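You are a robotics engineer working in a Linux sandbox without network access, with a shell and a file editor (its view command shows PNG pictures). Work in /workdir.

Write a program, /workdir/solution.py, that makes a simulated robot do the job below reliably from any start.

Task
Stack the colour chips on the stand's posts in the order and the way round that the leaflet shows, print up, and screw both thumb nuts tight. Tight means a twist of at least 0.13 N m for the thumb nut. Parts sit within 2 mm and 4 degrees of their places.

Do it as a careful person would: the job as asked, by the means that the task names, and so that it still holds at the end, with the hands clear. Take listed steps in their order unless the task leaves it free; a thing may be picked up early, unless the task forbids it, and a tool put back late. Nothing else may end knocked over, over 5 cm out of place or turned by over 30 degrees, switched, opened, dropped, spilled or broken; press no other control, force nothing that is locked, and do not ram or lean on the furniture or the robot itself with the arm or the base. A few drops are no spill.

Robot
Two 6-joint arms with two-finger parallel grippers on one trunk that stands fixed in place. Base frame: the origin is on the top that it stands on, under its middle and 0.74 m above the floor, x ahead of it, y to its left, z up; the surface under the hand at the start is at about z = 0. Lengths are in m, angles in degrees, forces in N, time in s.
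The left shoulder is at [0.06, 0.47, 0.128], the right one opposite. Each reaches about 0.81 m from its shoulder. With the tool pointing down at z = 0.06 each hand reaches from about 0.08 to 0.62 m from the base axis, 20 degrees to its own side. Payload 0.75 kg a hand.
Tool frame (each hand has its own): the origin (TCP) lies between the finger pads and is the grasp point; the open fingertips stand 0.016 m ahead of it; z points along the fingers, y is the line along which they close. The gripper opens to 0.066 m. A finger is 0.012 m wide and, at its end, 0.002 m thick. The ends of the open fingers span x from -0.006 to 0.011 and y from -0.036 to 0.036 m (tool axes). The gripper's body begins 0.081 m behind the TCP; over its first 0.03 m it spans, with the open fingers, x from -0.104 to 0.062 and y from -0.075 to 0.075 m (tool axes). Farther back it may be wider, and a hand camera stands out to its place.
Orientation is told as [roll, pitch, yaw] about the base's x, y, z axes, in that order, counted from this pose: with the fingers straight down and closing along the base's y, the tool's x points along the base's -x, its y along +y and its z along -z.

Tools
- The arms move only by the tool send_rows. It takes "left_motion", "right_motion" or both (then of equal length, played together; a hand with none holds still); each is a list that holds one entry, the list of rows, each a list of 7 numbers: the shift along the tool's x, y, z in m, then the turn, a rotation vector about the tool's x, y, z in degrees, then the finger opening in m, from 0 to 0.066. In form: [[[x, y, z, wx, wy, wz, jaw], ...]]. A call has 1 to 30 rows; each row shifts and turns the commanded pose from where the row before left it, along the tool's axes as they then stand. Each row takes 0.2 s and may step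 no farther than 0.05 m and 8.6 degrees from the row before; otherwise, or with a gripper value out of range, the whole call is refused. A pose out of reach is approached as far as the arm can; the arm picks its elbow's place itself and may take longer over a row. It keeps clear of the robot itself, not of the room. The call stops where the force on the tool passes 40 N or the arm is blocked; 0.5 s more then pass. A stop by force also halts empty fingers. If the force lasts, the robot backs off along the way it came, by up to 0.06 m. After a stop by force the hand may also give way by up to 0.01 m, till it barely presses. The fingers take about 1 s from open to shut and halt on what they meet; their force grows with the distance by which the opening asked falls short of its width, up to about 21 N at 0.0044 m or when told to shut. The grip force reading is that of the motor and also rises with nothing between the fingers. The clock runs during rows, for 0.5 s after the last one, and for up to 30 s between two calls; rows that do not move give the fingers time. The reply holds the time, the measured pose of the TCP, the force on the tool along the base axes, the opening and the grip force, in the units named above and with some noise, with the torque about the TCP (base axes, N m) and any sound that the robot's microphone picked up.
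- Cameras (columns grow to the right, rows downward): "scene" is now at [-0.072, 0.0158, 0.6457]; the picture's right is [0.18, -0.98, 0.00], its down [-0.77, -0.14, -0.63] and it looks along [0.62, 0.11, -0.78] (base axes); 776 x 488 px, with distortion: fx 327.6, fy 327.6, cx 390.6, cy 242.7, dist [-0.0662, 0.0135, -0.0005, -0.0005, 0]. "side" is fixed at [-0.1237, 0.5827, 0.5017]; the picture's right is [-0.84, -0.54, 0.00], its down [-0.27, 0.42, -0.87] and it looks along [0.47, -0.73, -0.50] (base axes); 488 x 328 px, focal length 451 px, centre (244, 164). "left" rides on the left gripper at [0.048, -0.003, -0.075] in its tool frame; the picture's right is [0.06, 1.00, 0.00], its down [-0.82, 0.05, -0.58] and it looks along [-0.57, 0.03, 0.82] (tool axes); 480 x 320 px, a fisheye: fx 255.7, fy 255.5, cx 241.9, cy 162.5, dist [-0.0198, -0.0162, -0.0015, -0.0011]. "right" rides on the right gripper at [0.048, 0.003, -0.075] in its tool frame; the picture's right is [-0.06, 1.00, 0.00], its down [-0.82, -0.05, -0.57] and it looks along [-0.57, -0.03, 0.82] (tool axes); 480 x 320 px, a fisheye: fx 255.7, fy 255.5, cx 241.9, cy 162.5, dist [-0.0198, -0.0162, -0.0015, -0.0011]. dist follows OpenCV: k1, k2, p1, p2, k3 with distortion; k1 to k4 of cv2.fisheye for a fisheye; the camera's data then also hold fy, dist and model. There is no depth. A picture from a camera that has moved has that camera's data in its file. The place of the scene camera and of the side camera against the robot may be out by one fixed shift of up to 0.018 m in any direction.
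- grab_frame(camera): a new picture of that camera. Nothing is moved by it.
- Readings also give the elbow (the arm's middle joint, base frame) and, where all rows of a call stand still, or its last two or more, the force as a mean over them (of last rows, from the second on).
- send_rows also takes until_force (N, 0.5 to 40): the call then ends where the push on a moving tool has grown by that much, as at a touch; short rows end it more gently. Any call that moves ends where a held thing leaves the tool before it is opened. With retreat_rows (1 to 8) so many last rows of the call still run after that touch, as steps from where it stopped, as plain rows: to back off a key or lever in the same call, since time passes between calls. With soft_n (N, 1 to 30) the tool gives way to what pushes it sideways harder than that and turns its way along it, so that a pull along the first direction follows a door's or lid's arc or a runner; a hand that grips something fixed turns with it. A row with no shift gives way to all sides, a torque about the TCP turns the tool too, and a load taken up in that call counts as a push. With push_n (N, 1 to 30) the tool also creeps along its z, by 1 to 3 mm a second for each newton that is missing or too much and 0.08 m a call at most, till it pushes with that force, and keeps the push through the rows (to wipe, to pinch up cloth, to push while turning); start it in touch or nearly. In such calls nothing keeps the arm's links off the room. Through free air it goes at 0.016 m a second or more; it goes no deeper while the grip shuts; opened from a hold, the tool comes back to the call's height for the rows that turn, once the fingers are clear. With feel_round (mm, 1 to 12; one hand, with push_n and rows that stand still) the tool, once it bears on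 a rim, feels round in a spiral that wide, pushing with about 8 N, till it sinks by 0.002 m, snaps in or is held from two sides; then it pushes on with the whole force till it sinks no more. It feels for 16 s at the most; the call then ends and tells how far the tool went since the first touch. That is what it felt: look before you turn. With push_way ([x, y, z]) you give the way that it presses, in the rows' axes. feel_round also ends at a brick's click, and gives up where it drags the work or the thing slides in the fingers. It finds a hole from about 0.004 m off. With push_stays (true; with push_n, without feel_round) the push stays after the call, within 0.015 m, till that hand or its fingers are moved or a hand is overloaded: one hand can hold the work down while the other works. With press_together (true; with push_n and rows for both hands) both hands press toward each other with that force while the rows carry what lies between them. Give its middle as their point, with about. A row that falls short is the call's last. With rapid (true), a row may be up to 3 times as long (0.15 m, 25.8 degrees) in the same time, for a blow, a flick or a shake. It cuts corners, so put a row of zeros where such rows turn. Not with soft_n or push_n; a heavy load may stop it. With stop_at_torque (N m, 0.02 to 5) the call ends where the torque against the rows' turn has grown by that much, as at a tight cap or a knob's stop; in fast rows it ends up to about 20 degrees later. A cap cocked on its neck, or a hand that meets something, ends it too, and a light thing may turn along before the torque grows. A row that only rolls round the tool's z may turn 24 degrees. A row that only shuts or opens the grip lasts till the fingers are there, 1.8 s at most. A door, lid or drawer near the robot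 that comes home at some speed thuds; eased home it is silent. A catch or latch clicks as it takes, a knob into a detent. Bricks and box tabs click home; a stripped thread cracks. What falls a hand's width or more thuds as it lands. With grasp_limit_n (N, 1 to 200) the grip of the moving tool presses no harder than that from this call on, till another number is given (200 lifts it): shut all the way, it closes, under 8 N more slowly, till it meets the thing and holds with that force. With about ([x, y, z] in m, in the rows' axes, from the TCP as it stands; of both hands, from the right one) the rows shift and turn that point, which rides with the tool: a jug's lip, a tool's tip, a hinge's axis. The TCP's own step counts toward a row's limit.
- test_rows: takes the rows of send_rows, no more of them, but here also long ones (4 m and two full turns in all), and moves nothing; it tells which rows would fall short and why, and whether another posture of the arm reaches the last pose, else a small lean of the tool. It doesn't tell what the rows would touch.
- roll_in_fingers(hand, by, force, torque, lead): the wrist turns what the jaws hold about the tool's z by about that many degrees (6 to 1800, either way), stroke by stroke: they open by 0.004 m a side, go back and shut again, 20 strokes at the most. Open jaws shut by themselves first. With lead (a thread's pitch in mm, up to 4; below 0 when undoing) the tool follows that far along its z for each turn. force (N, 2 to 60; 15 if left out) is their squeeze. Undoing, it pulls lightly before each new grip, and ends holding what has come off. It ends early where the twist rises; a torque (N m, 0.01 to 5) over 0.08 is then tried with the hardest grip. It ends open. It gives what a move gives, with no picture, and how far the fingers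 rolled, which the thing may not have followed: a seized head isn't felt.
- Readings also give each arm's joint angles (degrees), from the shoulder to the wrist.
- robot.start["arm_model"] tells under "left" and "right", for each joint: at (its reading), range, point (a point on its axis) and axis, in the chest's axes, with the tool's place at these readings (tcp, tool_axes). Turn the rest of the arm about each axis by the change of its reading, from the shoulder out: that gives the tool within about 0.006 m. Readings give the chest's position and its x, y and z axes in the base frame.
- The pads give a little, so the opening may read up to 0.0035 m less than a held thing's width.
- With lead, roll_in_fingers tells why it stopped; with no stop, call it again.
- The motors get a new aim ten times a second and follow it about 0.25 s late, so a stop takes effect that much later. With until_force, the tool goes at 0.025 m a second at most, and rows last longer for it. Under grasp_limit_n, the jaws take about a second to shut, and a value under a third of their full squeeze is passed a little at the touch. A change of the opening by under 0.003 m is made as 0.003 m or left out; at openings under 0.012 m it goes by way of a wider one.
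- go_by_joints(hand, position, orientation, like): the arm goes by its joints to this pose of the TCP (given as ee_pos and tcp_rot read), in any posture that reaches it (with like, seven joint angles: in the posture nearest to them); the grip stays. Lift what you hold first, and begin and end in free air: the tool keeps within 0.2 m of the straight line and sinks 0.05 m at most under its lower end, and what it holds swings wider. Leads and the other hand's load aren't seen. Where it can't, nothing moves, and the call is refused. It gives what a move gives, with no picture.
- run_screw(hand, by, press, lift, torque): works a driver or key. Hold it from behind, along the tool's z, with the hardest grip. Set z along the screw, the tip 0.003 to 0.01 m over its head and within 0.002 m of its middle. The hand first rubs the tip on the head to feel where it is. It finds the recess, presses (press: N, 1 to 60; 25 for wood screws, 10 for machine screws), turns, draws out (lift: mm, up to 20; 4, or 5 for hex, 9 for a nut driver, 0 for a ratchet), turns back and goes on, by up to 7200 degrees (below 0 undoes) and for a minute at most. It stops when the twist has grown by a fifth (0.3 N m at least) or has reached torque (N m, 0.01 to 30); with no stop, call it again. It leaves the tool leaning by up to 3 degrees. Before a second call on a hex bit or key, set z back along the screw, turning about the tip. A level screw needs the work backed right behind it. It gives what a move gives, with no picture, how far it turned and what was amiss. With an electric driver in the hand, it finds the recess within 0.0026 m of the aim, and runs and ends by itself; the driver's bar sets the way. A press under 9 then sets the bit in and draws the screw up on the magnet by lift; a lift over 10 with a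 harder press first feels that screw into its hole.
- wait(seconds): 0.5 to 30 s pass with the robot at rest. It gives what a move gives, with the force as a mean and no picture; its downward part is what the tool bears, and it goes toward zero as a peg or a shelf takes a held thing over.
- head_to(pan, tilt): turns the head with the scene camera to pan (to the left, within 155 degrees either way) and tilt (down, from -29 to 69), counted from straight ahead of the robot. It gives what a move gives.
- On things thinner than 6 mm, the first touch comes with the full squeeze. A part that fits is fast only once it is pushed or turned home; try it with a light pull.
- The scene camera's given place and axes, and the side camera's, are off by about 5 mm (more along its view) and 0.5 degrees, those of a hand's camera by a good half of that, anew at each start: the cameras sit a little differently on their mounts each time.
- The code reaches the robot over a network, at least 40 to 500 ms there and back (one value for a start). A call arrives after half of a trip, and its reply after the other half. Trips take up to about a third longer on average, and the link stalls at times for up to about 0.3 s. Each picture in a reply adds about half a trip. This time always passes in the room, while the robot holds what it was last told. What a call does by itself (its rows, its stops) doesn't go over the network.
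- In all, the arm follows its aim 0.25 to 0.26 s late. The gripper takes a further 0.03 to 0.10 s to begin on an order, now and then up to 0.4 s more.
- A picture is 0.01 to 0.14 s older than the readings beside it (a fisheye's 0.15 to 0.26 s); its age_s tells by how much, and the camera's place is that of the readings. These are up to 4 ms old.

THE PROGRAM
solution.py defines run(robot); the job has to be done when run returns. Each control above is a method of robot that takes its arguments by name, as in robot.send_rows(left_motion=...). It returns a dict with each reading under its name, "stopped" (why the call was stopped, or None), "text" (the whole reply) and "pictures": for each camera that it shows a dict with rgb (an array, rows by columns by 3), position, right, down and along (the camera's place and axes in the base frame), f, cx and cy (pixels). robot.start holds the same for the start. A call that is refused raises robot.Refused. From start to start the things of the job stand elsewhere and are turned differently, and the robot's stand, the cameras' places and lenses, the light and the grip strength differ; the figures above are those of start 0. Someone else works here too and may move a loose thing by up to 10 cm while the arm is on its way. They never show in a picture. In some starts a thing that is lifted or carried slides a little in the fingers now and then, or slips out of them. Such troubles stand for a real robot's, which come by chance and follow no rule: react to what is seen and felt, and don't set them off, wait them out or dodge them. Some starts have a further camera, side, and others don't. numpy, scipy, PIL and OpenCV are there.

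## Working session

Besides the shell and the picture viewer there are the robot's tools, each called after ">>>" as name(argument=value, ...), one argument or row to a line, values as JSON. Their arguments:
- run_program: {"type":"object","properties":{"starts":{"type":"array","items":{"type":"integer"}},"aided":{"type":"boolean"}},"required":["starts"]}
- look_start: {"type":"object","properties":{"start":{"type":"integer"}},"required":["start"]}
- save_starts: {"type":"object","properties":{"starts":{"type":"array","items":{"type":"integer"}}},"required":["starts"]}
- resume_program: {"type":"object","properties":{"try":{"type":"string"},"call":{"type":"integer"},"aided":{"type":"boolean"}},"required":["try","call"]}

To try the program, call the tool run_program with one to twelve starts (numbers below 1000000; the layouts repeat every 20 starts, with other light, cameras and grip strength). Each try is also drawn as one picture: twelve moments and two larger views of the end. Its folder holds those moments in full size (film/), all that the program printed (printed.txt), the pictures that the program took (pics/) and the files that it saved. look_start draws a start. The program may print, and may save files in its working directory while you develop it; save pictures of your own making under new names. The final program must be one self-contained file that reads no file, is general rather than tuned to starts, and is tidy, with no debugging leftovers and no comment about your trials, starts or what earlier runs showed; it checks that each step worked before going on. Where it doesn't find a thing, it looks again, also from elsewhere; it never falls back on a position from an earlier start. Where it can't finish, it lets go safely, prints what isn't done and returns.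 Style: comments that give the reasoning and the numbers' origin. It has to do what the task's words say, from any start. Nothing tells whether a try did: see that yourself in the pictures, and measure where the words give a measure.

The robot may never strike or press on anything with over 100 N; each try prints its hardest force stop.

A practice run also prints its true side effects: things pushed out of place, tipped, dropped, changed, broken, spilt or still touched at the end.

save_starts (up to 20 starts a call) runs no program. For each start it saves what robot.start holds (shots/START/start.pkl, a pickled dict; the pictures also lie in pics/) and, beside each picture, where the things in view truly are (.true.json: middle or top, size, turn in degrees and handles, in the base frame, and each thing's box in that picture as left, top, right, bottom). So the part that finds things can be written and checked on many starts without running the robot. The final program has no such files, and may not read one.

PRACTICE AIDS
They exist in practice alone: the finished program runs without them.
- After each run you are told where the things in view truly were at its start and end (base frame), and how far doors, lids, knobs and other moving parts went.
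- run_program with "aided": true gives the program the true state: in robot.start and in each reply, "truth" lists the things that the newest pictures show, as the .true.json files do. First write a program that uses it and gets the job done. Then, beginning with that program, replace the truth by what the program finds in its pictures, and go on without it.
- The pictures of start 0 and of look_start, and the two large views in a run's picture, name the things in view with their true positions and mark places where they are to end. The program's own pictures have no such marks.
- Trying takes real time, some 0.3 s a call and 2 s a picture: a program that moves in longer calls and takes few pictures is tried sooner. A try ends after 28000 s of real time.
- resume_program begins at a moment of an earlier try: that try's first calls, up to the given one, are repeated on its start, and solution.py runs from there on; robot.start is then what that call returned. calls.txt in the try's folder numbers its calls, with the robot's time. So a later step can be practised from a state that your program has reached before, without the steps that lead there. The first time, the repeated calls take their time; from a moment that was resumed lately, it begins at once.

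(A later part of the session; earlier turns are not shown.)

```bash
cd /workdir && cat src/3_find.py; awk 'length>120' solution.py | wc -l; grep -n -i -E "open\(|pickle|imwrite|truth|debug|trial|run [0-9]|start [0-9]|earlier" solution.py; grep -n "print(" solution.py
```

```text
# ---------------------------------------------------------------- finding things anywhere

class Plan:
    """A picture resampled onto the x-y plane of the pose T, where shapes have their true size."""

    def __init__(self, view, T, half, pixel=2 * MM):
        self.T, self.pixel = T, pixel
        x, y = np.meshgrid(*(np.arange(-h, h, pixel) for h in half))
        self.xy = np.dstack([x, y])
        self.points = carry(T, np.dstack([x, y, 0 * x]))
        uv = view.project(self.points)
        self.rgb, self.shown = np.maximum(view.sample(uv), 0), view.shows(uv)

    def stencil(self, polygon, yaw, radius):
        """A polygon (mm) drawn about the middle of a square image."""
        n = int(radius * MM / self.pixel) + 1
        corners = np.array(polygon) @ flat(0, 0, 0, yaw)[:2, :2].T * MM / self.pixel + n
        image = np.zeros((2 * n + 1,) * 2, np.uint8)
        cv2.fillPoly(image, [(corners * 16).round().astype(np.int32)], 1, shift=4)
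        return image

    def search(self, likeness, outline, yaws, band=8):
        """The best poses of an outline (mm) with likeness 1 in a band inside it and 0 in a band outside,
        one for each yaw, as (score, pose), the best first. What is hidden counts for nothing."""
        image = np.where(self.shown, likeness - 0.5, 0).astype(np.float32)
        radius = np.linalg.norm(outline, axis=1).max() + band
        brush = cv2.getStructuringElement(cv2.MORPH_ELLIPSE, (2 * int(band * MM / self.pixel) + 1,) * 2)
        found = []
        for yaw in yaws:
            whole = self.stencil(outline, yaw, radius)
            inside, around = whole - cv2.erode(whole, brush), cv2.dilate(whole, brush) - whole
            score = cv2.filter2D(image, -1, inside / inside.sum() - around / around.sum(),
                                 borderType=cv2.BORDER_CONSTANT)
            best = np.unravel_index(np.argmax(score), score.shape)
            found.append((score[best], self.T @ flat(*self.xy[best], 0, yaw)))
        return sorted(found, key=lambda item: -item[0])


def rectangle(x, y):
    return [(-x, -y), (x, -y), (x, y), (-x, y)]


# Colours as shares of white, the medians over all cameras. The board serves as a grey card.
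CHIP_COLOURS = {
    "black": (0.17, 0.16, 0.16), "blue": (0.20, 0.33, 0.84), "brown": (0.55, 0.28, 0.17),
    "green": (0.33, 0.70, 0.23), "orange": (1.07, 0.60, 0.15), "pink": (1.06, 0.70, 0.88),
    "purple": (0.57, 0.28, 0.79), "red": (0.80, 0.18, 0.17), "teal": (0.18, 0.69, 0.73),
    "white": (1.09, 1.08, 1.12), "yellow": (1.05, 0.92, 0.15)}
LETTERED_WHITE = ("black", "blue", "brown", "purple", "red", "teal")
BOARD_GREY, STAND_GREY, RAIL_WOOD = (0.47, 0.47, 0.50), (0.31, 0.31, 0.31), (0.88, 0.73, 0.56)
SHADE = 0.55                                         # the share of the light that is left under a hand
SCENE_DOUBT = spread(12, 12, 12, 0.7, 0.7, 0.7)      # its mount's play and its fixed shift together


def white_of(view):
    plan = Plan(view, flat(0, 0, BOARD_TOP), BOARD_HALF, 5 * MM)
    return np.median(plan.rgb[plan.shown], axis=0) / BOARD_GREY


def colour_gaps(rgb, colours, dimmest=0.75):
    """Distances to the colours, allowing for light that is that dim or a fifth brighter."""
    gaps = []
    for colour in np.array(list(colours)):
        light = np.clip(rgb @ colour / (colour @ colour), dimmest, 1.2)
        gaps.append(np.linalg.norm(rgb - light[..., None] * colour, axis=-1))
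    return np.array(gaps)


def has_colour(rgb, name, dimmest=0.75):
    """Where the chip's colour explains the picture better than that of any other part of the kit."""
    rivals = [colour for other, colour in CHIP_COLOURS.items() if other != name]
    nearest_rival = colour_gaps(rgb, [*rivals, BOARD_GREY, STAND_GREY, RAIL_WOOD]).min(axis=0)
    return colour_gaps(rgb, [CHIP_COLOURS[name]], dimmest)[0] < nearest_rival


def colour_share(view, chip):
    """How much of the chip's face, where the chip is thought to be, shows its colour."""
    face = Plan(view, chip.T @ flat(-12 * MM, 0, 0), (31 * MM, 18 * MM))
    return np.sum(has_colour(face.rgb / view.white, chip.name, SHADE) & face.shown) / max(face.shown.sum(), 1)


def is_there(view, chip):
    """Whether the last fit saw the chip. Gloss may rob it of most of its colour, and its own shadow
    of two thirds of its edges, but not both at once."""
    return chip.seen > 40 and chip.match > 0.25 and chip.match * colour_share(view, chip) > 0.13


def shows_print(view, chip):
    """A chip's back is blank. Over 1.2 mm along the chip, which is the way its gloss runs, grain makes steps
    of 5 grey levels, dark lettering of 12 or more and white lettering of 48 or more."""
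    face = Plan(view, chip.T, (18 * MM, 12 * MM), 0.4 * MM)
    soft = cv2.GaussianBlur(face.rgb, (0, 0), 1)
    steps = np.linalg.norm(soft[:, 3:] - soft[:, :-3], axis=2)
    return np.percentile(steps, 92) > (25 if chip.name in LETTERED_WHITE else 7)


def find_board(view):
    """The board's pose in the base frame, from the scene camera: a dark plate on a light table."""
    plan = Plan(view, flat(0.35, 0, BOARD_TOP), (0.4, 0.75), 4 * MM)
    grey = plan.rgb.min(axis=2)
    dark = np.clip(2 - 2 * grey / np.percentile(grey[plan.shown], 90), 0, 1)      # half as light
    score, T = plan.search(dark, rectangle(*BOARD_HALF / MM), np.arange(-40, 41, 2) * DEG, 16)[0]
    board = Thing("board", BOARD, at_height(T, 0), spread(10, 10, 0, 0, 0, 2))
    fit(view, [board], SCENE_DOUBT, (5, 4, 3, 2, 1.5, 1.5))
    if score < 0.2 or board.match < 0.45:
        return None
    view.T = inv(board.T) @ view.T
    view.white = white_of(view)
    return board.T


def find_stand(view, chips):
    """The stand is darker than the board, and its white lettering marks the wide end."""
    plan = Plan(view, flat(0, 0, 0.016), BOARD_HALF)
    dark = np.clip(2 - 2 * (plan.rgb / view.white / BOARD_GREY).max(axis=2), 0, 1)
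    score, T = plan.search(dark, rectangle(66, 45), np.arange(0, 180, 4) * DEG)[0]

    def lettering(T):
        strips = [Plan(view, at_height(T, 0.02) @ flat(-0.054, y, 0), (0.007, 0.008), MM) for y in (-0.027, 0.027)]
        return min(strip.rgb.std() for strip in strips)

    T = max(T, T @ flat(0, 0, 0, np.pi), key=lettering)
    stand = Thing("stand", stand_shape(chips, bottom=10), at_height(T, 0), spread(4, 4, 0, 0, 0, 4))
    fit(view, [stand], None, (4, 2.5, 1.5, 1.5))
    return stand if score > 0.1 and stand.match > 0.4 else None


def without_gloss(view, name):
    """Gloss is white, so a coloured chip's rim shows best with white muted."""
    if np.ptp(CHIP_COLOURS[name]) < 0.2:
        return view.rgb
    return 2 * view.rgb - 1.6 * view.rgb.mean(axis=2, keepdims=True)


def find_chip(view, name, middle, half, heights):
    """The chip of that colour within half of middle, at any yaw and near one of the heights."""
    found = []
    for z in heights:
        plan = Plan(view, flat(*middle, z), half)
        found += plan.search(has_colour(plan.rgb / view.white, name), CHIP_OUTLINE, np.arange(0, 360, 6) * DEG)[:3]
    # Only a hand's camera is near enough to tell height and tilt, and to bear out a half-seen chip.
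    least, doubt = (0.25, spread(4, 4, 6, 10, 10, 4)) if view.fisheye else (0.4, spread(4, 4, 0, 0, 0, 4))
    chips = [Thing(name, CHIP, T, doubt) for score, T in found if score > least]
    for chip in chips:
        if view.fisheye:
            fit(view, [chip], None, (12, 10, 8, 6, 4, 2.5), image=without_gloss(view, name))
        fit(view, [chip], None, (2.5, 1.5, 1.5))
    return max(chips, key=lambda chip: chip.match * chip.seen, default=None)


def fit_held_chip(view, chip):
    """Where the chip sits in the fingers (all in tool axes). Tells whether it matched."""
    before, tries = chip.T, []
    chip.doubt = spread(2, 0.7, 1.5, 2, 3, 1.5)
    for slid in (False, True):
        chip.T = slid_chip(view, chip.name, before) if slid else before
        fit(view, [chip], None, (5, 4, 2.5, 1.5, 1.5), image=without_gloss(view, chip.name))
        tries.append((chip.match, chip.T))
    chip.match, T = max(tries, key=lambda item: item[0])
    chip.T = T if chip.match > 0.5 else before
    return chip.match > 0.5


def slid_chip(view, name, T):
    """A chip can slide along the pads and swing between them. Of such poses near T, this is the
    one with most of the chip's colour 1.5 mm inside its rim and least of it 1.5 mm outside."""
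    face = cv2.GaussianBlur(has_colour(view.rgb / view.white, name) - 0.5, (0, 0), 2) * (view.hidden == 0)
    rim = np.c_[CHIP.rim[:, :2], CHIP.rim[:, 4]]
    out = np.c_[CHIP.rim[:, 2:4], np.zeros(len(rim))] * 1.5 * MM
    slides = np.array([(x, 0, z) for x in range(-20, 21) for z in range(-8, 9)]) * MM
    found = []
    for swing in np.arange(-40, 41, 2) * DEG:
        swung = nudged(T, np.r_[0, 0, 0, 0, swing, 0])
        inside, outside = (face[view.index(view.project(carry(swung, X) + slides[:, None]))].sum(axis=1)
                           for X in (rim - out, rim + out))
        best = np.argmax(inside - outside)
        found.append((inside[best] - outside[best], pose(slides[best]) @ swung))
    return max(found, key=lambda item: item[0])[1]


def brass_mask(view, plan):
    def morphed(mask, operation, width):
        brush = cv2.getStructuringElement(cv2.MORPH_ELLIPSE, (int(width * MM / plan.pixel) | 1,) * 2)
        return cv2.morphologyEx(mask.astype(np.uint8), operation, brush)

    red, green, blue = cv2.split(plan.rgb / view.white)
    # In light and in shade, brass has under three quarters as much blue as red and green.
    brass = (blue < 0.77 * (red + green) / 2 - 0.03) & (green > 0.48 * red) & (green < 1.15 * red)
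    glare = morphed(brass, cv2.MORPH_CLOSE, 24) & (plan.rgb.max(axis=2) > 235)
    # Close the gaps between the knurls, and drop the rails, whose wood is yellowish too.
    return morphed(morphed(brass | glare, cv2.MORPH_CLOSE, 3), cv2.MORPH_OPEN, 9)


def brass_patches(view, plan):
    """Outlines (in the plan's x and y) of the brass-coloured patches that have a nut's size."""
    patches = []
    for contour in cv2.findContours(brass_mask(view, plan), cv2.RETR_EXTERNAL, cv2.CHAIN_APPROX_NONE)[0]:
        short, long = np.sort(cv2.minAreaRect(contour)[1]) * plan.pixel / NUT_WIDTH
        if short > 0.35 and 0.75 < long < 1.8:
            patches.append(plan.xy[contour[:, 0, 1], contour[:, 0, 0]])
    return patches


def find_nuts(view, middle, half):
    plan = Plan(view, flat(*middle, 0.012), half, MM)
    return [plan.T @ flat(*patch.mean(axis=0), 0) for patch in brass_patches(view, plan)]


COMPASS = np.array([(np.cos(a), np.sin(a)) for a in np.arange(0, 360, 15) * DEG]).T


def nut_silhouette(view, middle):
    """A plane through the point middle, the eye, and how far the nut there reaches each way as seen against
    that plane. The plane is level, unless the eye is so low that it would draw the nut out too long."""
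    T, sight = flat(*middle), view.T[:3, 3] - middle
    if abs(sight[2]) < np.sin(40 * DEG) * np.linalg.norm(sight):
        T = pose(middle, np.cross((0, 0, 1), sight) / np.linalg.norm(sight))
    plan = Plan(view, T, (0.04, 0.04), 0.3 * MM)
    patches = [p for p in brass_patches(view, plan) if np.linalg.norm(p.mean(axis=0)) < 0.016]
    return (T, view.T[:3, 3], (patches[0] @ COMPASS).max(axis=0)) if patches else None


def fit_nut(silhouettes, guess, free, hull=NUT_FROM_AFAR):
    """The nut's pose that explains the silhouettes, changed only in the parts of a nudge that free
    lists, and its misfit: about 1 when they are met to 0.4 mm."""
    basis = np.diag([MM] * 3 + [DEG] * 3)[free]

    def misfits(d):
        rings, out = carry(nudged(guess, d @ basis), hull), []
        for T, eye, reach in silhouettes:
            X, eye = carry(inv(T), rings), carry(inv(T), eye)
            cast = eye[:2] + (X - eye)[:, :2] * eye[2] / (eye[2] - X[:, 2:])
            out.append(((cast @ COMPASS).max(axis=0) - reach) / (0.4 * MM))
        return np.concatenate(out)

    best = least_squares(misfits, np.zeros(len(free)), loss="soft_l1", max_nfev=30, ftol=1e-3)
    return 2 * best.cost / len(best.fun), nudged(guess, best.x @ basis)


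def resting(T, ground):
    """A nut's pose T, brought down onto the height ground."""
    return raised(T, ground - carry(T, NUT_HULL)[:, 2].min())


def follow_nut(view, nut):
    """Shift the nut, level, onto its silhouette. Tells whether it has one."""
    silhouette = nut_silhouette(view, nut.T[:3, 3])
    if silhouette:
        nut.T = fit_nut([silhouette], nut.T, [0, 1], NUT_HULL)[1]
    return silhouette is not None


def nut_pose(silhouettes, ground_at):
    """The misfit and pose of the best of the ways in which a nut can rest: upright, on its head,
    on its side, or tipped by 35 degrees onto the rims of its collar and its head."""
    middle = fit_nut(silhouettes, flat(*silhouettes[0][0][:3, 3]), [0, 1, 2])[1]
    grounds = {ground_at(middle @ flat(*way * 8 * MM, 0)) for way in COMPASS.T[::6]}    # it may be at an edge
    fits = []
    for tilt, yaw in [(0, 0), (180, 0)] + [(tilt, yaw) for tilt in (35, 90) for yaw in (0, 90, 180, 270)]:
        guess = middle @ flat(0, 0, 0, yaw * DEG) @ pose(turn=(0, -tilt * DEG, 0))
        free = [0, 1, 5] if tilt % 180 else [0, 1]
        fits += [fit_nut(silhouettes, resting(guess, ground), free) for ground in grounds]
    return min(fits, key=lambda item: item[0])


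# The leaflet: an A3 sheet that leans back behind the board, with 5 x 3 panels under a title.
# Places in mm from a panel's upper left corner; each step's chip hovers over the stand.
PANEL_PITCH = np.array([80.5, 88.7])
PANEL_STAND = [(3, 67), (35, 84), (76, 59), (56, 50), (56, 30), (16, 38), (20, 56)]
PANEL_CHIPS = [(36, 39.5 - 0.55 * step) for step in range(11)]      # higher as the stack grows
PANEL_PAPER = (27, 16)


def read_leaflet(view):
    """The chips' colours in the order of panels 2 to 12 and the leaflet's pose, or None for both."""
    pixel = 2.5
    corners = np.array([(column, row) for row in range(3) for column in range(5)]) * PANEL_PITCH + (0, 28)
    ink = np.zeros((int(295 / pixel), int(403 / pixel)), np.float32)
    title, top_view = [(5, 6), (287, 6), (287, 24), (5, 24)], np.add(rectangle(23, 34), (40, 48))
    drawings = [corner + PANEL_STAND for corner in (*corners[:13], corners[13] - (0, 10))]
    for polygon in drawings + [corners[14] + top_view, title]:
        cv2.fillPoly(ink, [np.int32(np.multiply(polygon, 16 / pixel))], 1, shift=4)
    upright = pose(turn=Rotation.from_euler("xz", (-TURN / 4 - LEAFLET_LEAN, -TURN / 4)).as_rotvec())
    found = []
    for x in np.arange(0.16, 0.37, 0.015):
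        for yaw in np.arange(-12, 13, 2) * DEG:
            plan = Plan(view, flat(x, 0, LEAFLET_MIDDLE, yaw) @ upright, (0.45, 0.18), pixel * MM)
            score = -cv2.matchTemplate(plan.rgb.min(axis=2), ink, cv2.TM_CCOEFF_NORMED)
            best = np.unravel_index(np.argmax(score), score.shape)
            found.append((score[best], plan.T @ flat(*plan.xy[best], 0)))
    score, sheet = max(found, key=lambda item: item[0])

    def colour_at(place):
        patch = Plan(view, sheet @ flat(*place * MM, 0), (7 * MM, 4 * MM), MM)
        return np.median(patch.rgb, axis=(0, 1))

    printed = np.array([colour_at(corner + chip) / colour_at(corner + PANEL_PAPER)
                        for corner, chip in zip(corners[1:], PANEL_CHIPS)])
    gaps = colour_gaps(printed * 1.1, CHIP_COLOURS.values()).T      # paper is as light as the white chip
    steps, colours = linear_sum_assignment(gaps)
    if score < 0.5 or gaps[steps, colours].max() > 0.3:
        return None, None
    middle = sheet @ flat(0.201, 0.147, 0) @ inv(upright)
    return [list(CHIP_COLOURS)[i] for i in colours], at_height(middle, 0)
0
527:def shows_print(view, chip):
1270:            thing.blank = not shows_print(view, thing)
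1710:                print("Trying again:", trouble)
1739:                print("While leaving:", trouble)
1752:        print("Giving up:", repr(trouble))
1755:    print("Not done: " + "; ".join(undone) if undone else "All chips are stacked and both nuts are tight.")
```

```bash
cd /workdir && cp solution.py final_024.py && md5sum solution.py; ls -d runs/*_start1[3-9][0-9][0-9] 2>/dev/null
```

```text
292a7a45a29990c5cdf83278eb10c053  solution.py
```

>>> run_program(
  starts=[1301,1325,1347,1369,1390,1413,1435,1458,1464,1486,1517,1520],
)

```text
start 1301: the program ran to its end; ended at 1101 s after 538 calls; force stops 0; side effects: none; picture: runs/024_start1301/film.png
truly, at the start (base frame, m): black chip middle [0.408, 0.131, 0.018], turned -90.0 degrees; brown chip middle [0.28, -0.167, 0.018], turned -90.0 degrees; red chip middle [0.408, -0.315, 0.018], turned -90.0 degrees; orange chip middle [0.28, 0.057, 0.018], turned -90.0 degrees; yellow chip middle [0.28, -0.315, 0.018], turned -90.0 degrees; green chip middle [0.408, 0.205, 0.018], turned -90.0 degrees; teal chip middle [0.28, 0.131, 0.018], turned -90.0 degrees; blue chip middle [0.408, -0.167, 0.018], turned -90.0 degrees; purple chip middle [0.28, -0.241, 0.018], turned -90.0 degrees; pink chip middle [0.28, 0.205, 0.018], turned -90.0 degrees; cover chip middle [0.408, 0.057, 0.018], turned -90.0 degrees; thumb nut middle [0.097, -0.093, 0.007], turned -140.0 degrees; thumb nut middle [0.141, -0.163, 0.007], turned -13.0 degrees; chip stand middle [0.332, -0.055, 0.041], turned -90.0 degrees; kit board middle [0.345, -0.055, 0.008], turned -90.0 degrees; colour chip leaflet middle [0.618, -0.081, 0.133], turned -89.0 degrees
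truly, at the end (base frame, m): black chip middle [0.337, -0.061, 0.032], turned -98.0 degrees; brown chip middle [0.337, -0.06, 0.035], turned -98.0 degrees; red chip middle [0.337, -0.06, 0.038], turned -98.0 degrees; orange chip middle [0.336, -0.06, 0.041], turned -98.0 degrees; yellow chip middle [0.336, -0.061, 0.044], turned -98.0 degrees; green chip middle [0.337, -0.061, 0.047], turned -98.0 degrees; teal chip middle [0.336, -0.061, 0.051], turned -98.0 degrees; blue chip middle [0.337, -0.06, 0.054], turned -98.0 degrees; purple chip middle [0.336, -0.06, 0.057], turned -98.0 degrees; pink chip middle [0.336, -0.06, 0.06], turned -98.0 degrees; cover chip middle [0.337, -0.061, 0.063], turned -99.0 degrees; thumb nut middle [0.306, -0.057, 0.072], turned -154.0 degrees; thumb nut middle [0.373, -0.066, 0.072], turned -27.0 degrees; teal t-shirt middle [0.447, 0.468, 0.044], its own corners (two of the hem, then the upper outer ends) [[0.353, 0.46, 0.004], [0.457, 0.487, 0.002], [0.366, 0.339, 0.012], [0.378, 0.528, 0.001]], the middle of its top edge [0.557, 0.436, 0.004], 12% lying open; chip stand middle [0.332, -0.06, 0.041], turned -98.0 degrees
All chips are stacked and both nuts are tight.

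start 1325: the program ran to its end; ended at 974 s after 483 calls; force stops 0; side effects: none; picture: runs/024_start1325/film.png
truly, at the start (base frame, m): black chip middle [0.408, 0.031, 0.018], turned -90.0 degrees; brown chip middle [0.28, -0.267, 0.018], turned -90.0 degrees; red chip middle [0.408, -0.415, 0.018], turned -90.0 degrees; orange chip middle [0.28, -0.043, 0.018], turned -90.0 degrees; yellow chip middle [0.28, -0.415, 0.018], turned -90.0 degrees; green chip middle [0.408, 0.105, 0.018], turned -90.0 degrees; teal chip middle [0.28, 0.031, 0.018], turned -90.0 degrees; blue chip middle [0.408, -0.267, 0.018], turned -90.0 degrees; purple chip middle [0.28, -0.341, 0.018], turned -90.0 degrees; pink chip middle [0.28, 0.105, 0.018], turned -90.0 degrees; cover chip middle [0.408, -0.043, 0.018], turned -90.0 degrees; thumb nut middle [0.107, -0.272, 0.007], turned -32.0 degrees; thumb nut middle [0.133, -0.106, 0.007], turned 28.0 degrees; chip stand middle [0.332, -0.155, 0.041], turned -90.0 degrees; kit board middle [0.345, -0.155, 0.008], turned -90.0 degrees; colour chip leaflet middle [0.611, -0.148, 0.133], turned -91.0 degrees
truly, at the end (base frame, m): black chip middle [0.335, -0.153, 0.032], turned -90.0 degrees; brown chip middle [0.336, -0.153, 0.035], turned -90.0 degrees; red chip middle [0.336, -0.153, 0.038], turned -90.0 degrees; orange chip middle [0.335, -0.153, 0.041], turned -90.0 degrees; yellow chip middle [0.336, -0.154, 0.044], turned -90.0 degrees; green chip middle [0.335, -0.153, 0.047], turned -90.0 degrees; teal chip middle [0.335, -0.153, 0.051], turned -90.0 degrees; blue chip middle [0.335, -0.153, 0.054], turned -90.0 degrees; purple chip middle [0.336, -0.154, 0.057], turned -91.0 degrees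; pink chip middle [0.335, -0.154, 0.06], turned -91.0 degrees; cover chip middle [0.335, -0.154, 0.063], turned -90.0 degrees; thumb nut middle [0.304, -0.153, 0.072], turned -46.0 degrees; thumb nut middle [0.372, -0.154, 0.072], turned 5.0 degrees; teal t-shirt middle [0.447, 0.368, 0.044], its own corners (two of the hem, then the upper outer ends) [[0.353, 0.359, 0.004], [0.457, 0.387, 0.002], [0.366, 0.239, 0.012], [0.378, 0.427, 0.001]], the middle of its top edge [0.557, 0.335, 0.004], 12% lying open; chip stand middle [0.331, -0.154, 0.041], turned -90.0 degrees; kit board middle [0.345, -0.154, 0.008], turned -90.0 degrees
All chips are stacked and both nuts are tight.

start 1347: the program ran to its end; ended at 849 s after 447 calls; force stops 0; side effects: none; picture: runs/024_start1347/film.png
truly, at the start (base frame, m): black chip middle [0.358, 0.131, 0.018], turned -90.0 degrees; brown chip middle [0.23, -0.167, 0.018], turned -90.0 degrees; red chip middle [0.358, -0.315, 0.018], turned -90.0 degrees; orange chip middle [0.23, 0.057, 0.018], turned -90.0 degrees; yellow chip middle [0.23, -0.315, 0.018], turned -90.0 degrees; green chip middle [0.358, 0.205, 0.018], turned -90.0 degrees; teal chip middle [0.23, 0.131, 0.018], turned -90.0 degrees; blue chip middle [0.358, -0.167, 0.018], turned -90.0 degrees; purple chip middle [0.23, -0.241, 0.018], turned -90.0 degrees; pink chip middle [0.23, 0.205, 0.018], turned -90.0 degrees; cover chip middle [0.358, 0.057, 0.018], turned -90.0 degrees; thumb nut middle [0.083, -0.089, 0.007], turned -55.0 degrees; thumb nut middle [0.129, -0.261, 0.007], turned -28.0 degrees; chip stand middle [0.282, -0.055, 0.041], turned -90.0 degrees; kit board middle [0.295, -0.055, 0.008], turned -90.0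 degrees; colour chip leaflet middle [0.561, -0.085, 0.133], turned -91.0 degrees
truly, at the end (base frame, m): black chip middle [0.287, -0.057, 0.032], turned -93.0 degrees; brown chip middle [0.286, -0.057, 0.035], turned -93.0 degrees; red chip middle [0.287, -0.057, 0.038], turned -93.0 degrees; orange chip middle [0.286, -0.057, 0.041], turned -93.0 degrees; yellow chip middle [0.286, -0.057, 0.044], turned -93.0 degrees; green chip middle [0.287, -0.056, 0.047], turned -93.0 degrees; teal chip middle [0.287, -0.057, 0.051], turned -93.0 degrees; blue chip middle [0.286, -0.057, 0.054], turned -93.0 degrees; purple chip middle [0.286, -0.057, 0.057], turned -93.0 degrees; pink chip middle [0.287, -0.057, 0.06], turned -93.0 degrees; cover chip middle [0.287, -0.057, 0.063], turned -93.0 degrees; thumb nut middle [0.324, -0.059, 0.072], turned -38.0 degrees; thumb nut middle [0.256, -0.055, 0.072], turned -44.0 degrees; teal t-shirt middle [0.397, 0.468, 0.044], its own corners (two of the hem, then the upper outer ends) [[0.303, 0.459, 0.004], [0.407, 0.487, 0.002], [0.316, 0.339, 0.012], [0.328, 0.528, 0.001]], the middle of its top edge [0.507, 0.436, 0.004], 12% lying open; chip stand middle [0.283, -0.056, 0.041], turned -93.0 degrees
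All chips are stacked and both nuts are tight.

start 1369: the program ran to its end; ended at 1084 s after 560 calls; force stops 0; side effects: none; picture: runs/024_start1369/film.png
truly, at the start (base frame, m): black chip middle [0.408, 0.131, 0.018], turned -90.0 degrees; brown chip middle [0.28, -0.167, 0.018], turned -90.0 degrees; red chip middle [0.408, -0.315, 0.018], turned -90.0 degrees; orange chip middle [0.28, 0.057, 0.018], turned -90.0 degrees; yellow chip middle [0.28, -0.315, 0.018], turned -90.0 degrees; green chip middle [0.408, 0.205, 0.018], turned -90.0 degrees; teal chip middle [0.28, 0.131, 0.018], turned -90.0 degrees; blue chip middle [0.408, -0.167, 0.018], turned -90.0 degrees; purple chip middle [0.28, -0.241, 0.018], turned -90.0 degrees; pink chip middle [0.28, 0.205, 0.018], turned -90.0 degrees; cover chip middle [0.408, 0.057, 0.018], turned -90.0 degrees; thumb nut middle [0.142, -0.005, 0.007], turned 116.0 degrees; thumb nut middle [0.152, -0.158, 0.007], turned -43.0 degrees; chip stand middle [0.332, -0.055, 0.041], turned -90.0 degrees; kit board middle [0.345, -0.055, 0.008], turned -90.0 degrees; colour chip leaflet middle [0.609, -0.078, 0.133], turned -93.0 degrees
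truly, at the end (base frame, m): black chip middle [0.337, -0.062, 0.032], turned -97.0 degrees; brown chip middle [0.336, -0.061, 0.035], turned -97.0 degrees; red chip middle [0.336, -0.062, 0.038], turned -97.0 degrees; orange chip middle [0.337, -0.061, 0.041], turned -97.0 degrees; yellow chip middle [0.337, -0.062, 0.044], turned -96.0 degrees; green chip middle [0.337, -0.062, 0.047], turned -96.0 degrees; teal chip middle [0.337, -0.061, 0.051], turned -97.0 degrees; blue chip middle [0.336, -0.062, 0.054], turned -97.0 degrees; purple chip middle [0.336, -0.061, 0.057], turned -97.0 degrees; pink chip middle [0.336, -0.061, 0.06], turned -97.0 degrees; cover chip middle [0.336, -0.062, 0.063], turned -97.0 degrees; thumb nut middle [0.373, -0.066, 0.072], turned 116.0 degrees; thumb nut middle [0.306, -0.058, 0.072], turned -59.0 degrees; teal t-shirt middle [0.447, 0.468, 0.044], its own corners (two of the hem, then the upper outer ends) [[0.353, 0.459, 0.004], [0.457, 0.487, 0.002], [0.366, 0.339, 0.012], [0.378, 0.527, 0.001]], the middle of its top edge [0.557, 0.435, 0.004], 12% lying open; chip stand middle [0.333, -0.061, 0.041], turned -97.0 degrees
All chips are stacked and both nuts are tight.

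start 1390: the program ran to its end; ended at 1126 s after 552 calls; force stops 0; side effects: none; picture: runs/024_start1390/film.png
truly, at the start (base frame, m): black chip middle [0.408, 0.081, 0.018], turned -90.0 degrees; brown chip middle [0.28, -0.217, 0.018], turned -90.0 degrees; red chip middle [0.408, -0.365, 0.018], turned -90.0 degrees; orange chip middle [0.28, 0.007, 0.018], turned -90.0 degrees; yellow chip middle [0.28, -0.365, 0.018], turned -90.0 degrees; green chip middle [0.408, 0.155, 0.018], turned -90.0 degrees; teal chip middle [0.28, 0.081, 0.018], turned -90.0 degrees; blue chip middle [0.408, -0.217, 0.018], turned -90.0 degrees; purple chip middle [0.28, -0.291, 0.018], turned -90.0 degrees; pink chip middle [0.28, 0.155, 0.018], turned -90.0 degrees; cover chip middle [0.408, 0.007, 0.018], turned -90.0 degrees; thumb nut middle [0.152, -0.073, 0.007], turned -115.0 degrees; thumb nut middle [0.127, -0.173, 0.007], turned 63.0 degrees; chip stand middle [0.332, -0.105, 0.041], turned -90.0 degrees; kit board middle [0.345, -0.105, 0.008], turned -90.0 degrees; colour chip leaflet middle [0.614, 0.013, 0.133], turned -89.0 degrees
truly, at the end (base frame, m): black chip middle [0.334, -0.106, 0.032], turned -92.0 degrees; brown chip middle [0.335, -0.106, 0.035], turned -92.0 degrees; red chip middle [0.335, -0.106, 0.038], turned -92.0 degrees; orange chip middle [0.335, -0.106, 0.041], turned -92.0 degrees; yellow chip middle [0.335, -0.106, 0.044], turned -92.0 degrees; green chip middle [0.335, -0.105, 0.047], turned -93.0 degrees; teal chip middle [0.334, -0.105, 0.051], turned -93.0 degrees; blue chip middle [0.335, -0.105, 0.054], turned -92.0 degrees; purple chip middle [0.335, -0.105, 0.057], turned -92.0 degrees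; pink chip middle [0.335, -0.105, 0.06], turned -93.0 degrees; cover chip middle [0.335, -0.106, 0.063], turned -92.0 degrees; thumb nut middle [0.372, -0.107, 0.072], turned -113.0 degrees; thumb nut middle [0.304, -0.104, 0.072], turned 54.0 degrees; teal t-shirt middle [0.447, 0.418, 0.044], its own corners (two of the hem, then the upper outer ends) [[0.353, 0.409, 0.004], [0.457, 0.437, 0.002], [0.366, 0.289, 0.012], [0.378, 0.477, 0.001]], the middle of its top edge [0.557, 0.385, 0.004], 12% lying open; chip stand middle [0.331, -0.105, 0.041], turned -92.0 degrees; kit board middle [0.345, -0.104, 0.008], turned -90.0 degrees
All chips are stacked and both nuts are tight.

start 1413: the program ran to its end; ended at 1161 s after 583 calls; force stops 0; side effects: none; picture: runs/024_start1413/film.png
truly, at the start (base frame, m): black chip middle [0.408, 0.131, 0.018], turned -90.0 degrees; brown chip middle [0.28, -0.167, 0.018], turned -90.0 degrees; red chip middle [0.408, -0.315, 0.018], turned -90.0 degrees; orange chip middle [0.28, 0.057, 0.018], turned -90.0 degrees; yellow chip middle [0.28, -0.315, 0.018], turned -90.0 degrees; green chip middle [0.408, 0.205, 0.018], turned -90.0 degrees; teal chip middle [0.28, 0.131, 0.018], turned -90.0 degrees; blue chip middle [0.408, -0.167, 0.018], turned -90.0 degrees; purple chip middle [0.28, -0.241, 0.018], turned -90.0 degrees; pink chip middle [0.28, 0.205, 0.018], turned -90.0 degrees; cover chip middle [0.408, 0.057, 0.018], turned -90.0 degrees; thumb nut middle [0.139, -0.067, 0.007], turned -119.0 degrees; thumb nut middle [0.158, -0.148, 0.007], turned 148.0 degrees; chip stand middle [0.332, -0.055, 0.041], turned -90.0 degrees; kit board middle [0.345, -0.055, 0.008], turned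 -90.0 degrees; colour chip leaflet middle [0.611, -0.01, 0.133], turned -90.0 degrees
truly, at the end (base frame, m): black chip middle [0.336, -0.054, 0.032], turned -92.0 degrees; brown chip middle [0.336, -0.055, 0.035], turned -92.0 degrees; red chip middle [0.336, -0.054, 0.038], turned -92.0 degrees; orange chip middle [0.337, -0.054, 0.041], turned -92.0 degrees; yellow chip middle [0.336, -0.054, 0.044], turned -92.0 degrees; green chip middle [0.337, -0.054, 0.047], turned -92.0 degrees; teal chip middle [0.337, -0.054, 0.051], turned -92.0 degrees; blue chip middle [0.336, -0.054, 0.054], turned -92.0 degrees; purple chip middle [0.337, -0.054, 0.057], turned -92.0 degrees; pink chip middle [0.337, -0.055, 0.06], turned -91.0 degrees; cover chip middle [0.336, -0.055, 0.063], turned -93.0 degrees; thumb nut middle [0.373, -0.056, 0.072], turned -121.0 degrees; thumb nut middle [0.305, -0.053, 0.072], turned 137.0 degrees; teal t-shirt middle [0.447, 0.468, 0.044], its own corners (two of the hem, then the upper outer ends) [[0.353, 0.46, 0.004], [0.457, 0.487, 0.002], [0.366, 0.339, 0.012], [0.378, 0.528, 0.001]], the middle of its top edge [0.557, 0.436, 0.004], 12% lying open
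Trying again: the nut is no longer where it was
All chips are stacked and both nuts are tight.

start 1435: the program ran to its end; ended at 1104 s after 497 calls; force stops 0; side effects: none; picture: runs/024_start1435/film.png
truly, at the start (base frame, m): black chip middle [0.408, 0.031, 0.018], turned -90.0 degrees; brown chip middle [0.28, -0.267, 0.018], turned -90.0 degrees; red chip middle [0.408, -0.415, 0.018], turned -90.0 degrees; orange chip middle [0.28, -0.043, 0.018], turned -90.0 degrees; yellow chip middle [0.28, -0.415, 0.018], turned -90.0 degrees; green chip middle [0.408, 0.105, 0.018], turned -90.0 degrees; teal chip middle [0.28, 0.031, 0.018], turned -90.0 degrees; blue chip middle [0.408, -0.267, 0.018], turned -90.0 degrees; purple chip middle [0.28, -0.341, 0.018], turned -90.0 degrees; pink chip middle [0.28, 0.105, 0.018], turned -90.0 degrees; cover chip middle [0.408, -0.043, 0.018], turned -90.0 degrees; thumb nut middle [0.123, -0.156, 0.007], turned 179.0 degrees; thumb nut middle [0.195, -0.249, 0.01], turned 17.0 degrees; chip stand middle [0.332, -0.155, 0.041], turned -90.0 degrees; kit board middle [0.345, -0.155, 0.008], turned -90.0 degrees; colour chip leaflet middle [0.619, -0.074, 0.133], turned -89.0 degrees
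truly, at the end (base frame, m): black chip middle [0.333, -0.155, 0.032], turned -92.0 degrees; brown chip middle [0.334, -0.156, 0.035], turned -93.0 degrees; red chip middle [0.333, -0.155, 0.038], turned -92.0 degrees; orange chip middle [0.333, -0.156, 0.041], turned -92.0 degrees; yellow chip middle [0.333, -0.156, 0.044], turned -92.0 degrees; green chip middle [0.333, -0.156, 0.047], turned -92.0 degrees; teal chip middle [0.334, -0.155, 0.051], turned -93.0 degrees; blue chip middle [0.334, -0.155, 0.054], turned -92.0 degrees; purple chip middle [0.334, -0.156, 0.057], turned -92.0 degrees; pink chip middle [0.333, -0.156, 0.06], turned -93.0 degrees; cover chip middle [0.334, -0.155, 0.063], turned -93.0 degrees; thumb nut middle [0.303, -0.154, 0.072], turned 172.0 degrees; thumb nut middle [0.371, -0.157, 0.072], turned 10.0 degrees; teal t-shirt middle [0.447, 0.368, 0.044], its own corners (two of the hem, then the upper outer ends) [[0.353, 0.359, 0.004], [0.457, 0.387, 0.002], [0.366, 0.239, 0.012], [0.378, 0.427, 0.001]], the middle of its top edge [0.557, 0.335, 0.004], 12% lying open; chip stand middle [0.33, -0.155, 0.041], turned -92.0 degrees; kit board middle [0.346, -0.154, 0.008], turned -90.0 degrees
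All chips are stacked and both nuts are tight.

start 1458: the program ran to its end; ended at 1136 s after 559 calls; force stops 0; side effects: none; picture: runs/024_start1458/film.png
truly, at the start (base frame, m): black chip middle [0.408, 0.131, 0.018], turned -90.0 degrees; brown chip middle [0.28, -0.167, 0.018], turned -90.0 degrees; red chip middle [0.408, -0.315, 0.018], turned -90.0 degrees; orange chip middle [0.28, 0.057, 0.018], turned -90.0 degrees; yellow chip middle [0.28, -0.315, 0.018], turned -90.0 degrees; green chip middle [0.408, 0.205, 0.018], turned -90.0 degrees; teal chip middle [0.28, 0.131, 0.018], turned -90.0 degrees; blue chip middle [0.408, -0.167, 0.018], turned -90.0 degrees; purple chip middle [0.28, -0.241, 0.018], turned -90.0 degrees; pink chip middle [0.28, 0.205, 0.018], turned -90.0 degrees; cover chip middle [0.408, 0.057, 0.018], turned -90.0 degrees; thumb nut middle [0.195, 0.005, 0.01], turned 27.0 degrees; thumb nut middle [0.138, -0.199, 0.007], turned 43.0 degrees; chip stand middle [0.332, -0.055, 0.041], turned -90.0 degrees; kit board middle [0.345, -0.055, 0.008], turned -90.0 degrees; colour chip leaflet middle [0.612, -0.031, 0.133], turned -91.0 degrees
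truly, at the end (base frame, m): black chip middle [0.335, -0.056, 0.032], turned -94.0 degrees; brown chip middle [0.335, -0.056, 0.035], turned -94.0 degrees; red chip middle [0.336, -0.056, 0.038], turned -94.0 degrees; orange chip middle [0.335, -0.056, 0.041], turned -94.0 degrees; yellow chip middle [0.336, -0.056, 0.044], turned -94.0 degrees; green chip middle [0.335, -0.056, 0.047], turned -94.0 degrees; teal chip middle [0.335, -0.056, 0.051], turned -94.0 degrees; blue chip middle [0.335, -0.056, 0.054], turned -93.0 degrees; purple chip middle [0.336, -0.056, 0.057], turned -93.0 degrees; pink chip middle [0.336, -0.056, 0.06], turned -93.0 degrees; cover chip middle [0.335, -0.056, 0.063], turned -93.0 degrees; thumb nut middle [0.372, -0.058, 0.072], turned 20.0 degrees; thumb nut middle [0.304, -0.054, 0.072], turned 29.0 degrees; teal t-shirt middle [0.447, 0.468, 0.044], its own corners (two of the hem, then the upper outer ends) [[0.353, 0.459, 0.004], [0.457, 0.487, 0.002], [0.366, 0.339, 0.012], [0.378, 0.527, 0.001]], the middle of its top edge [0.557, 0.435, 0.004], 12% lying open; chip stand middle [0.331, -0.056, 0.041], turned -94.0 degrees
All chips are stacked and both nuts are tight.

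start 1464: the program ran to its end; ended at 1156 s after 555 calls; force stops 0; side effects: none; picture: runs/024_start1464/film.png
truly, at the start (base frame, m): black chip middle [0.408, 0.131, 0.018], turned -90.0 degrees; brown chip middle [0.28, -0.167, 0.018], turned -90.0 degrees; red chip middle [0.408, -0.315, 0.018], turned -90.0 degrees; orange chip middle [0.28, 0.057, 0.018], turned -90.0 degrees; yellow chip middle [0.28, -0.315, 0.018], turned -90.0 degrees; green chip middle [0.408, 0.205, 0.018], turned -90.0 degrees; teal chip middle [0.28, 0.131, 0.018], turned -90.0 degrees; blue chip middle [0.408, -0.167, 0.018], turned -90.0 degrees; purple chip middle [0.28, -0.241, 0.018], turned -90.0 degrees; pink chip middle [0.28, 0.205, 0.018], turned -90.0 degrees; cover chip middle [0.408, 0.057, 0.018], turned -90.0 degrees; thumb nut middle [0.101, -0.1, 0.007], turned -141.0 degrees; thumb nut middle [0.195, -0.267, 0.01], turned -106.0 degrees; chip stand middle [0.332, -0.055, 0.041], turned -90.0 degrees; kit board middle [0.345, -0.055, 0.008], turned -90.0 degrees; colour chip leaflet middle [0.605, 0.007, 0.133], turned -88.0 degrees
truly, at the end (base frame, m): black chip middle [0.335, -0.056, 0.032], turned -90.0 degrees; brown chip middle [0.335, -0.055, 0.035], turned -90.0 degrees; red chip middle [0.336, -0.055, 0.038], turned -91.0 degrees; orange chip middle [0.335, -0.055, 0.041], turned -90.0 degrees; yellow chip middle [0.335, -0.055, 0.044], turned -90.0 degrees; green chip middle [0.335, -0.055, 0.047], turned -90.0 degrees; teal chip middle [0.335, -0.055, 0.051], turned -90.0 degrees; blue chip middle [0.335, -0.055, 0.054], turned -90.0 degrees; purple chip middle [0.335, -0.055, 0.057], turned -90.0 degrees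; pink chip middle [0.336, -0.055, 0.06], turned -90.0 degrees; cover chip middle [0.335, -0.055, 0.063], turned -90.0 degrees; thumb nut middle [0.372, -0.055, 0.072], turned -146.0 degrees; thumb nut middle [0.304, -0.055, 0.072], turned -119.0 degrees; teal t-shirt middle [0.447, 0.468, 0.044], its own corners (two of the hem, then the upper outer ends) [[0.353, 0.46, 0.004], [0.457, 0.487, 0.002], [0.366, 0.339, 0.012], [0.378, 0.528, 0.001]], the middle of its top edge [0.557, 0.436, 0.004], 12% lying open; chip stand middle [0.331, -0.055, 0.041], turned -90.0 degrees; kit board middle [0.345, -0.054, 0.008], turned -90.0 degrees
All chips are stacked and both nuts are tight.

start 1486: the program ran to its end; ended at 1083 s after 478 calls; force stops 0; side effects: none; picture: runs/024_start1486/film.png
truly, at the start (base frame, m): black chip middle [0.408, 0.031, 0.018], turned -90.0 degrees; brown chip middle [0.28, -0.267, 0.018], turned -90.0 degrees; red chip middle [0.408, -0.415, 0.018], turned -90.0 degrees; orange chip middle [0.28, -0.043, 0.018], turned -90.0 degrees; yellow chip middle [0.28, -0.415, 0.018], turned -90.0 degrees; green chip middle [0.408, 0.105, 0.018], turned -90.0 degrees; teal chip middle [0.28, 0.031, 0.018], turned -90.0 degrees; blue chip middle [0.408, -0.267, 0.018], turned -90.0 degrees; purple chip middle [0.28, -0.341, 0.018], turned -90.0 degrees; pink chip middle [0.28, 0.105, 0.018], turned -90.0 degrees; cover chip middle [0.408, -0.043, 0.018], turned -90.0 degrees; thumb nut middle [0.16, -0.249, 0.007], turned -60.0 degrees; thumb nut middle [0.213, -0.176, 0.015], turned 58.0 degrees; chip stand middle [0.332, -0.155, 0.041], turned -90.0 degrees; kit board middle [0.345, -0.155, 0.008], turned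 -90.0 degrees; colour chip leaflet middle [0.621, -0.146, 0.133], turned -90.0 degrees
truly, at the end (base frame, m): black chip middle [0.334, -0.154, 0.032], turned -91.0 degrees; brown chip middle [0.333, -0.154, 0.035], turned -91.0 degrees; red chip middle [0.334, -0.154, 0.038], turned -91.0 degrees; orange chip middle [0.335, -0.153, 0.041], turned -91.0 degrees; yellow chip middle [0.334, -0.154, 0.044], turned -91.0 degrees; green chip middle [0.334, -0.154, 0.047], turned -91.0 degrees; teal chip middle [0.334, -0.154, 0.051], turned -91.0 degrees; blue chip middle [0.334, -0.154, 0.054], turned -91.0 degrees; purple chip middle [0.334, -0.153, 0.057], turned -91.0 degrees; pink chip middle [0.334, -0.153, 0.06], turned -91.0 degrees; cover chip middle [0.334, -0.154, 0.063], turned -91.0 degrees; thumb nut middle [0.303, -0.153, 0.072], turned -65.0 degrees; thumb nut middle [0.371, -0.154, 0.072], turned 50.0 degrees; teal t-shirt middle [0.447, 0.368, 0.044], its own corners (two of the hem, then the upper outer ends) [[0.353, 0.36, 0.004], [0.457, 0.387, 0.002], [0.366, 0.239, 0.012], [0.378, 0.428, 0.001]], the middle of its top edge [0.557, 0.336, 0.004], 12% lying open; chip stand middle [0.33, -0.153, 0.041], turned -91.0 degrees; kit board middle [0.346, -0.154, 0.008], turned -90.0 degrees
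All chips are stacked and both nuts are tight.

start 1517: the program ran to its end; ended at 1138 s after 521 calls; force stops 0; side effects: none; picture: runs/024_start1517/film.png
truly, at the start (base frame, m): black chip middle [0.408, 0.131, 0.018], turned -90.0 degrees; brown chip middle [0.28, -0.167, 0.018], turned -90.0 degrees; red chip middle [0.408, -0.315, 0.018], turned -90.0 degrees; orange chip middle [0.28, 0.057, 0.018], turned -90.0 degrees; yellow chip middle [0.28, -0.315, 0.018], turned -90.0 degrees; green chip middle [0.408, 0.205, 0.018], turned -90.0 degrees; teal chip middle [0.28, 0.131, 0.018], turned -90.0 degrees; blue chip middle [0.408, -0.167, 0.018], turned -90.0 degrees; purple chip middle [0.28, -0.241, 0.018], turned -90.0 degrees; pink chip middle [0.28, 0.205, 0.018], turned -90.0 degrees; cover chip middle [0.408, 0.057, 0.018], turned -90.0 degrees; thumb nut middle [0.206, -0.047, 0.015], turned -61.0 degrees; thumb nut middle [0.093, -0.152, 0.007], turned 111.0 degrees; chip stand middle [0.332, -0.055, 0.041], turned -90.0 degrees; kit board middle [0.345, -0.055, 0.008], turned -90.0 degrees; colour chip leaflet middle [0.618, -0.01, 0.133], turned -90.0 degrees
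truly, at the end (base frame, m): black chip middle [0.335, -0.053, 0.032], turned -93.0 degrees; brown chip middle [0.334, -0.053, 0.035], turned -93.0 degrees; red chip middle [0.334, -0.053, 0.038], turned -93.0 degrees; orange chip middle [0.335, -0.053, 0.041], turned -93.0 degrees; yellow chip middle [0.334, -0.054, 0.044], turned -93.0 degrees; green chip middle [0.334, -0.054, 0.047], turned -93.0 degrees; teal chip middle [0.334, -0.054, 0.051], turned -93.0 degrees; blue chip middle [0.334, -0.053, 0.054], turned -94.0 degrees; purple chip middle [0.334, -0.053, 0.057], turned -94.0 degrees; pink chip middle [0.335, -0.053, 0.06], turned -94.0 degrees; cover chip middle [0.335, -0.054, 0.063], turned -94.0 degrees; thumb nut middle [0.372, -0.056, 0.072], turned -71.0 degrees; thumb nut middle [0.304, -0.052, 0.072], turned 94.0 degrees; teal t-shirt middle [0.447, 0.468, 0.044], its own corners (two of the hem, then the upper outer ends) [[0.353, 0.46, 0.004], [0.457, 0.487, 0.002], [0.366, 0.339, 0.012], [0.378, 0.528, 0.001]], the middle of its top edge [0.557, 0.436, 0.004], 12% lying open; chip stand middle [0.331, -0.053, 0.041], turned -94.0 degrees
All chips are stacked and both nuts are tight.

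start 1520: the program ran to its end; ended at 1355 s after 559 calls; force stops 0; side effects: none; picture: runs/024_start1520/film.png
truly, at the start (base frame, m): black chip middle [0.408, 0.131, 0.018], turned -90.0 degrees; brown chip middle [0.28, -0.167, 0.018], turned -90.0 degrees; red chip middle [0.408, -0.315, 0.018], turned -90.0 degrees; orange chip middle [0.28, 0.057, 0.018], turned -90.0 degrees; yellow chip middle [0.28, -0.315, 0.018], turned -90.0 degrees; green chip middle [0.408, 0.205, 0.018], turned -90.0 degrees; teal chip middle [0.28, 0.131, 0.018], turned -90.0 degrees; blue chip middle [0.408, -0.167, 0.018], turned -90.0 degrees; purple chip middle [0.28, -0.241, 0.018], turned -90.0 degrees; pink chip middle [0.28, 0.205, 0.018], turned -90.0 degrees; cover chip middle [0.408, 0.057, 0.018], turned -90.0 degrees; thumb nut middle [0.156, -0.011, 0.007], turned -42.0 degrees; thumb nut middle [0.133, -0.103, 0.007], turned -28.0 degrees; chip stand middle [0.332, -0.055, 0.041], turned -90.0 degrees; kit board middle [0.345, -0.055, 0.008], turned -90.0 degrees; colour chip leaflet middle [0.6, -0.08, 0.133], turned -90.0 degrees
truly, at the end (base frame, m): black chip middle [0.333, -0.061, 0.032], turned -93.0 degrees; brown chip middle [0.333, -0.06, 0.035], turned -93.0 degrees; red chip middle [0.333, -0.06, 0.038], turned -93.0 degrees; orange chip middle [0.333, -0.06, 0.041], turned -93.0 degrees; yellow chip middle [0.334, -0.06, 0.044], turned -93.0 degrees; green chip middle [0.334, -0.06, 0.047], turned -93.0 degrees; teal chip middle [0.334, -0.06, 0.051], turned -93.0 degrees; blue chip middle [0.334, -0.061, 0.054], turned -93.0 degrees; purple chip middle [0.333, -0.06, 0.057], turned -92.0 degrees; pink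 chip middle [0.333, -0.061, 0.06], turned -93.0 degrees; cover chip middle [0.333, -0.061, 0.063], turned -93.0 degrees; thumb nut middle [0.37, -0.062, 0.072], turned -51.0 degrees; thumb nut middle [0.303, -0.059, 0.072], turned -29.0 degrees; teal t-shirt middle [0.447, 0.468, 0.044], its own corners (two of the hem, then the upper outer ends) [[0.353, 0.459, 0.004], [0.457, 0.487, 0.002], [0.366, 0.339, 0.012], [0.378, 0.527, 0.001]], the middle of its top edge [0.557, 0.435, 0.004], 12% lying open; chip stand middle [0.33, -0.06, 0.041], turned -93.0 degrees
All chips are stacked and both nuts are tight.
```

```bash
cd /workdir; cat runs/024_*/printed.txt | sort | uniq -c; head -5 runs/024_start1413/calls.txt; grep -h -i -E "thud|crack|click|left the tool|stopp" runs/024_*/calls.txt | head
```

```text
     12 All chips are stacked and both nuts are tight.
      1 Trying again: the nut is no longer where it was
1 2.6 s send_rows
2 4.5 s send_rows
3 5.6 s head_to
4 5.7 s grab_frame
5 17.7 s send_rows
```

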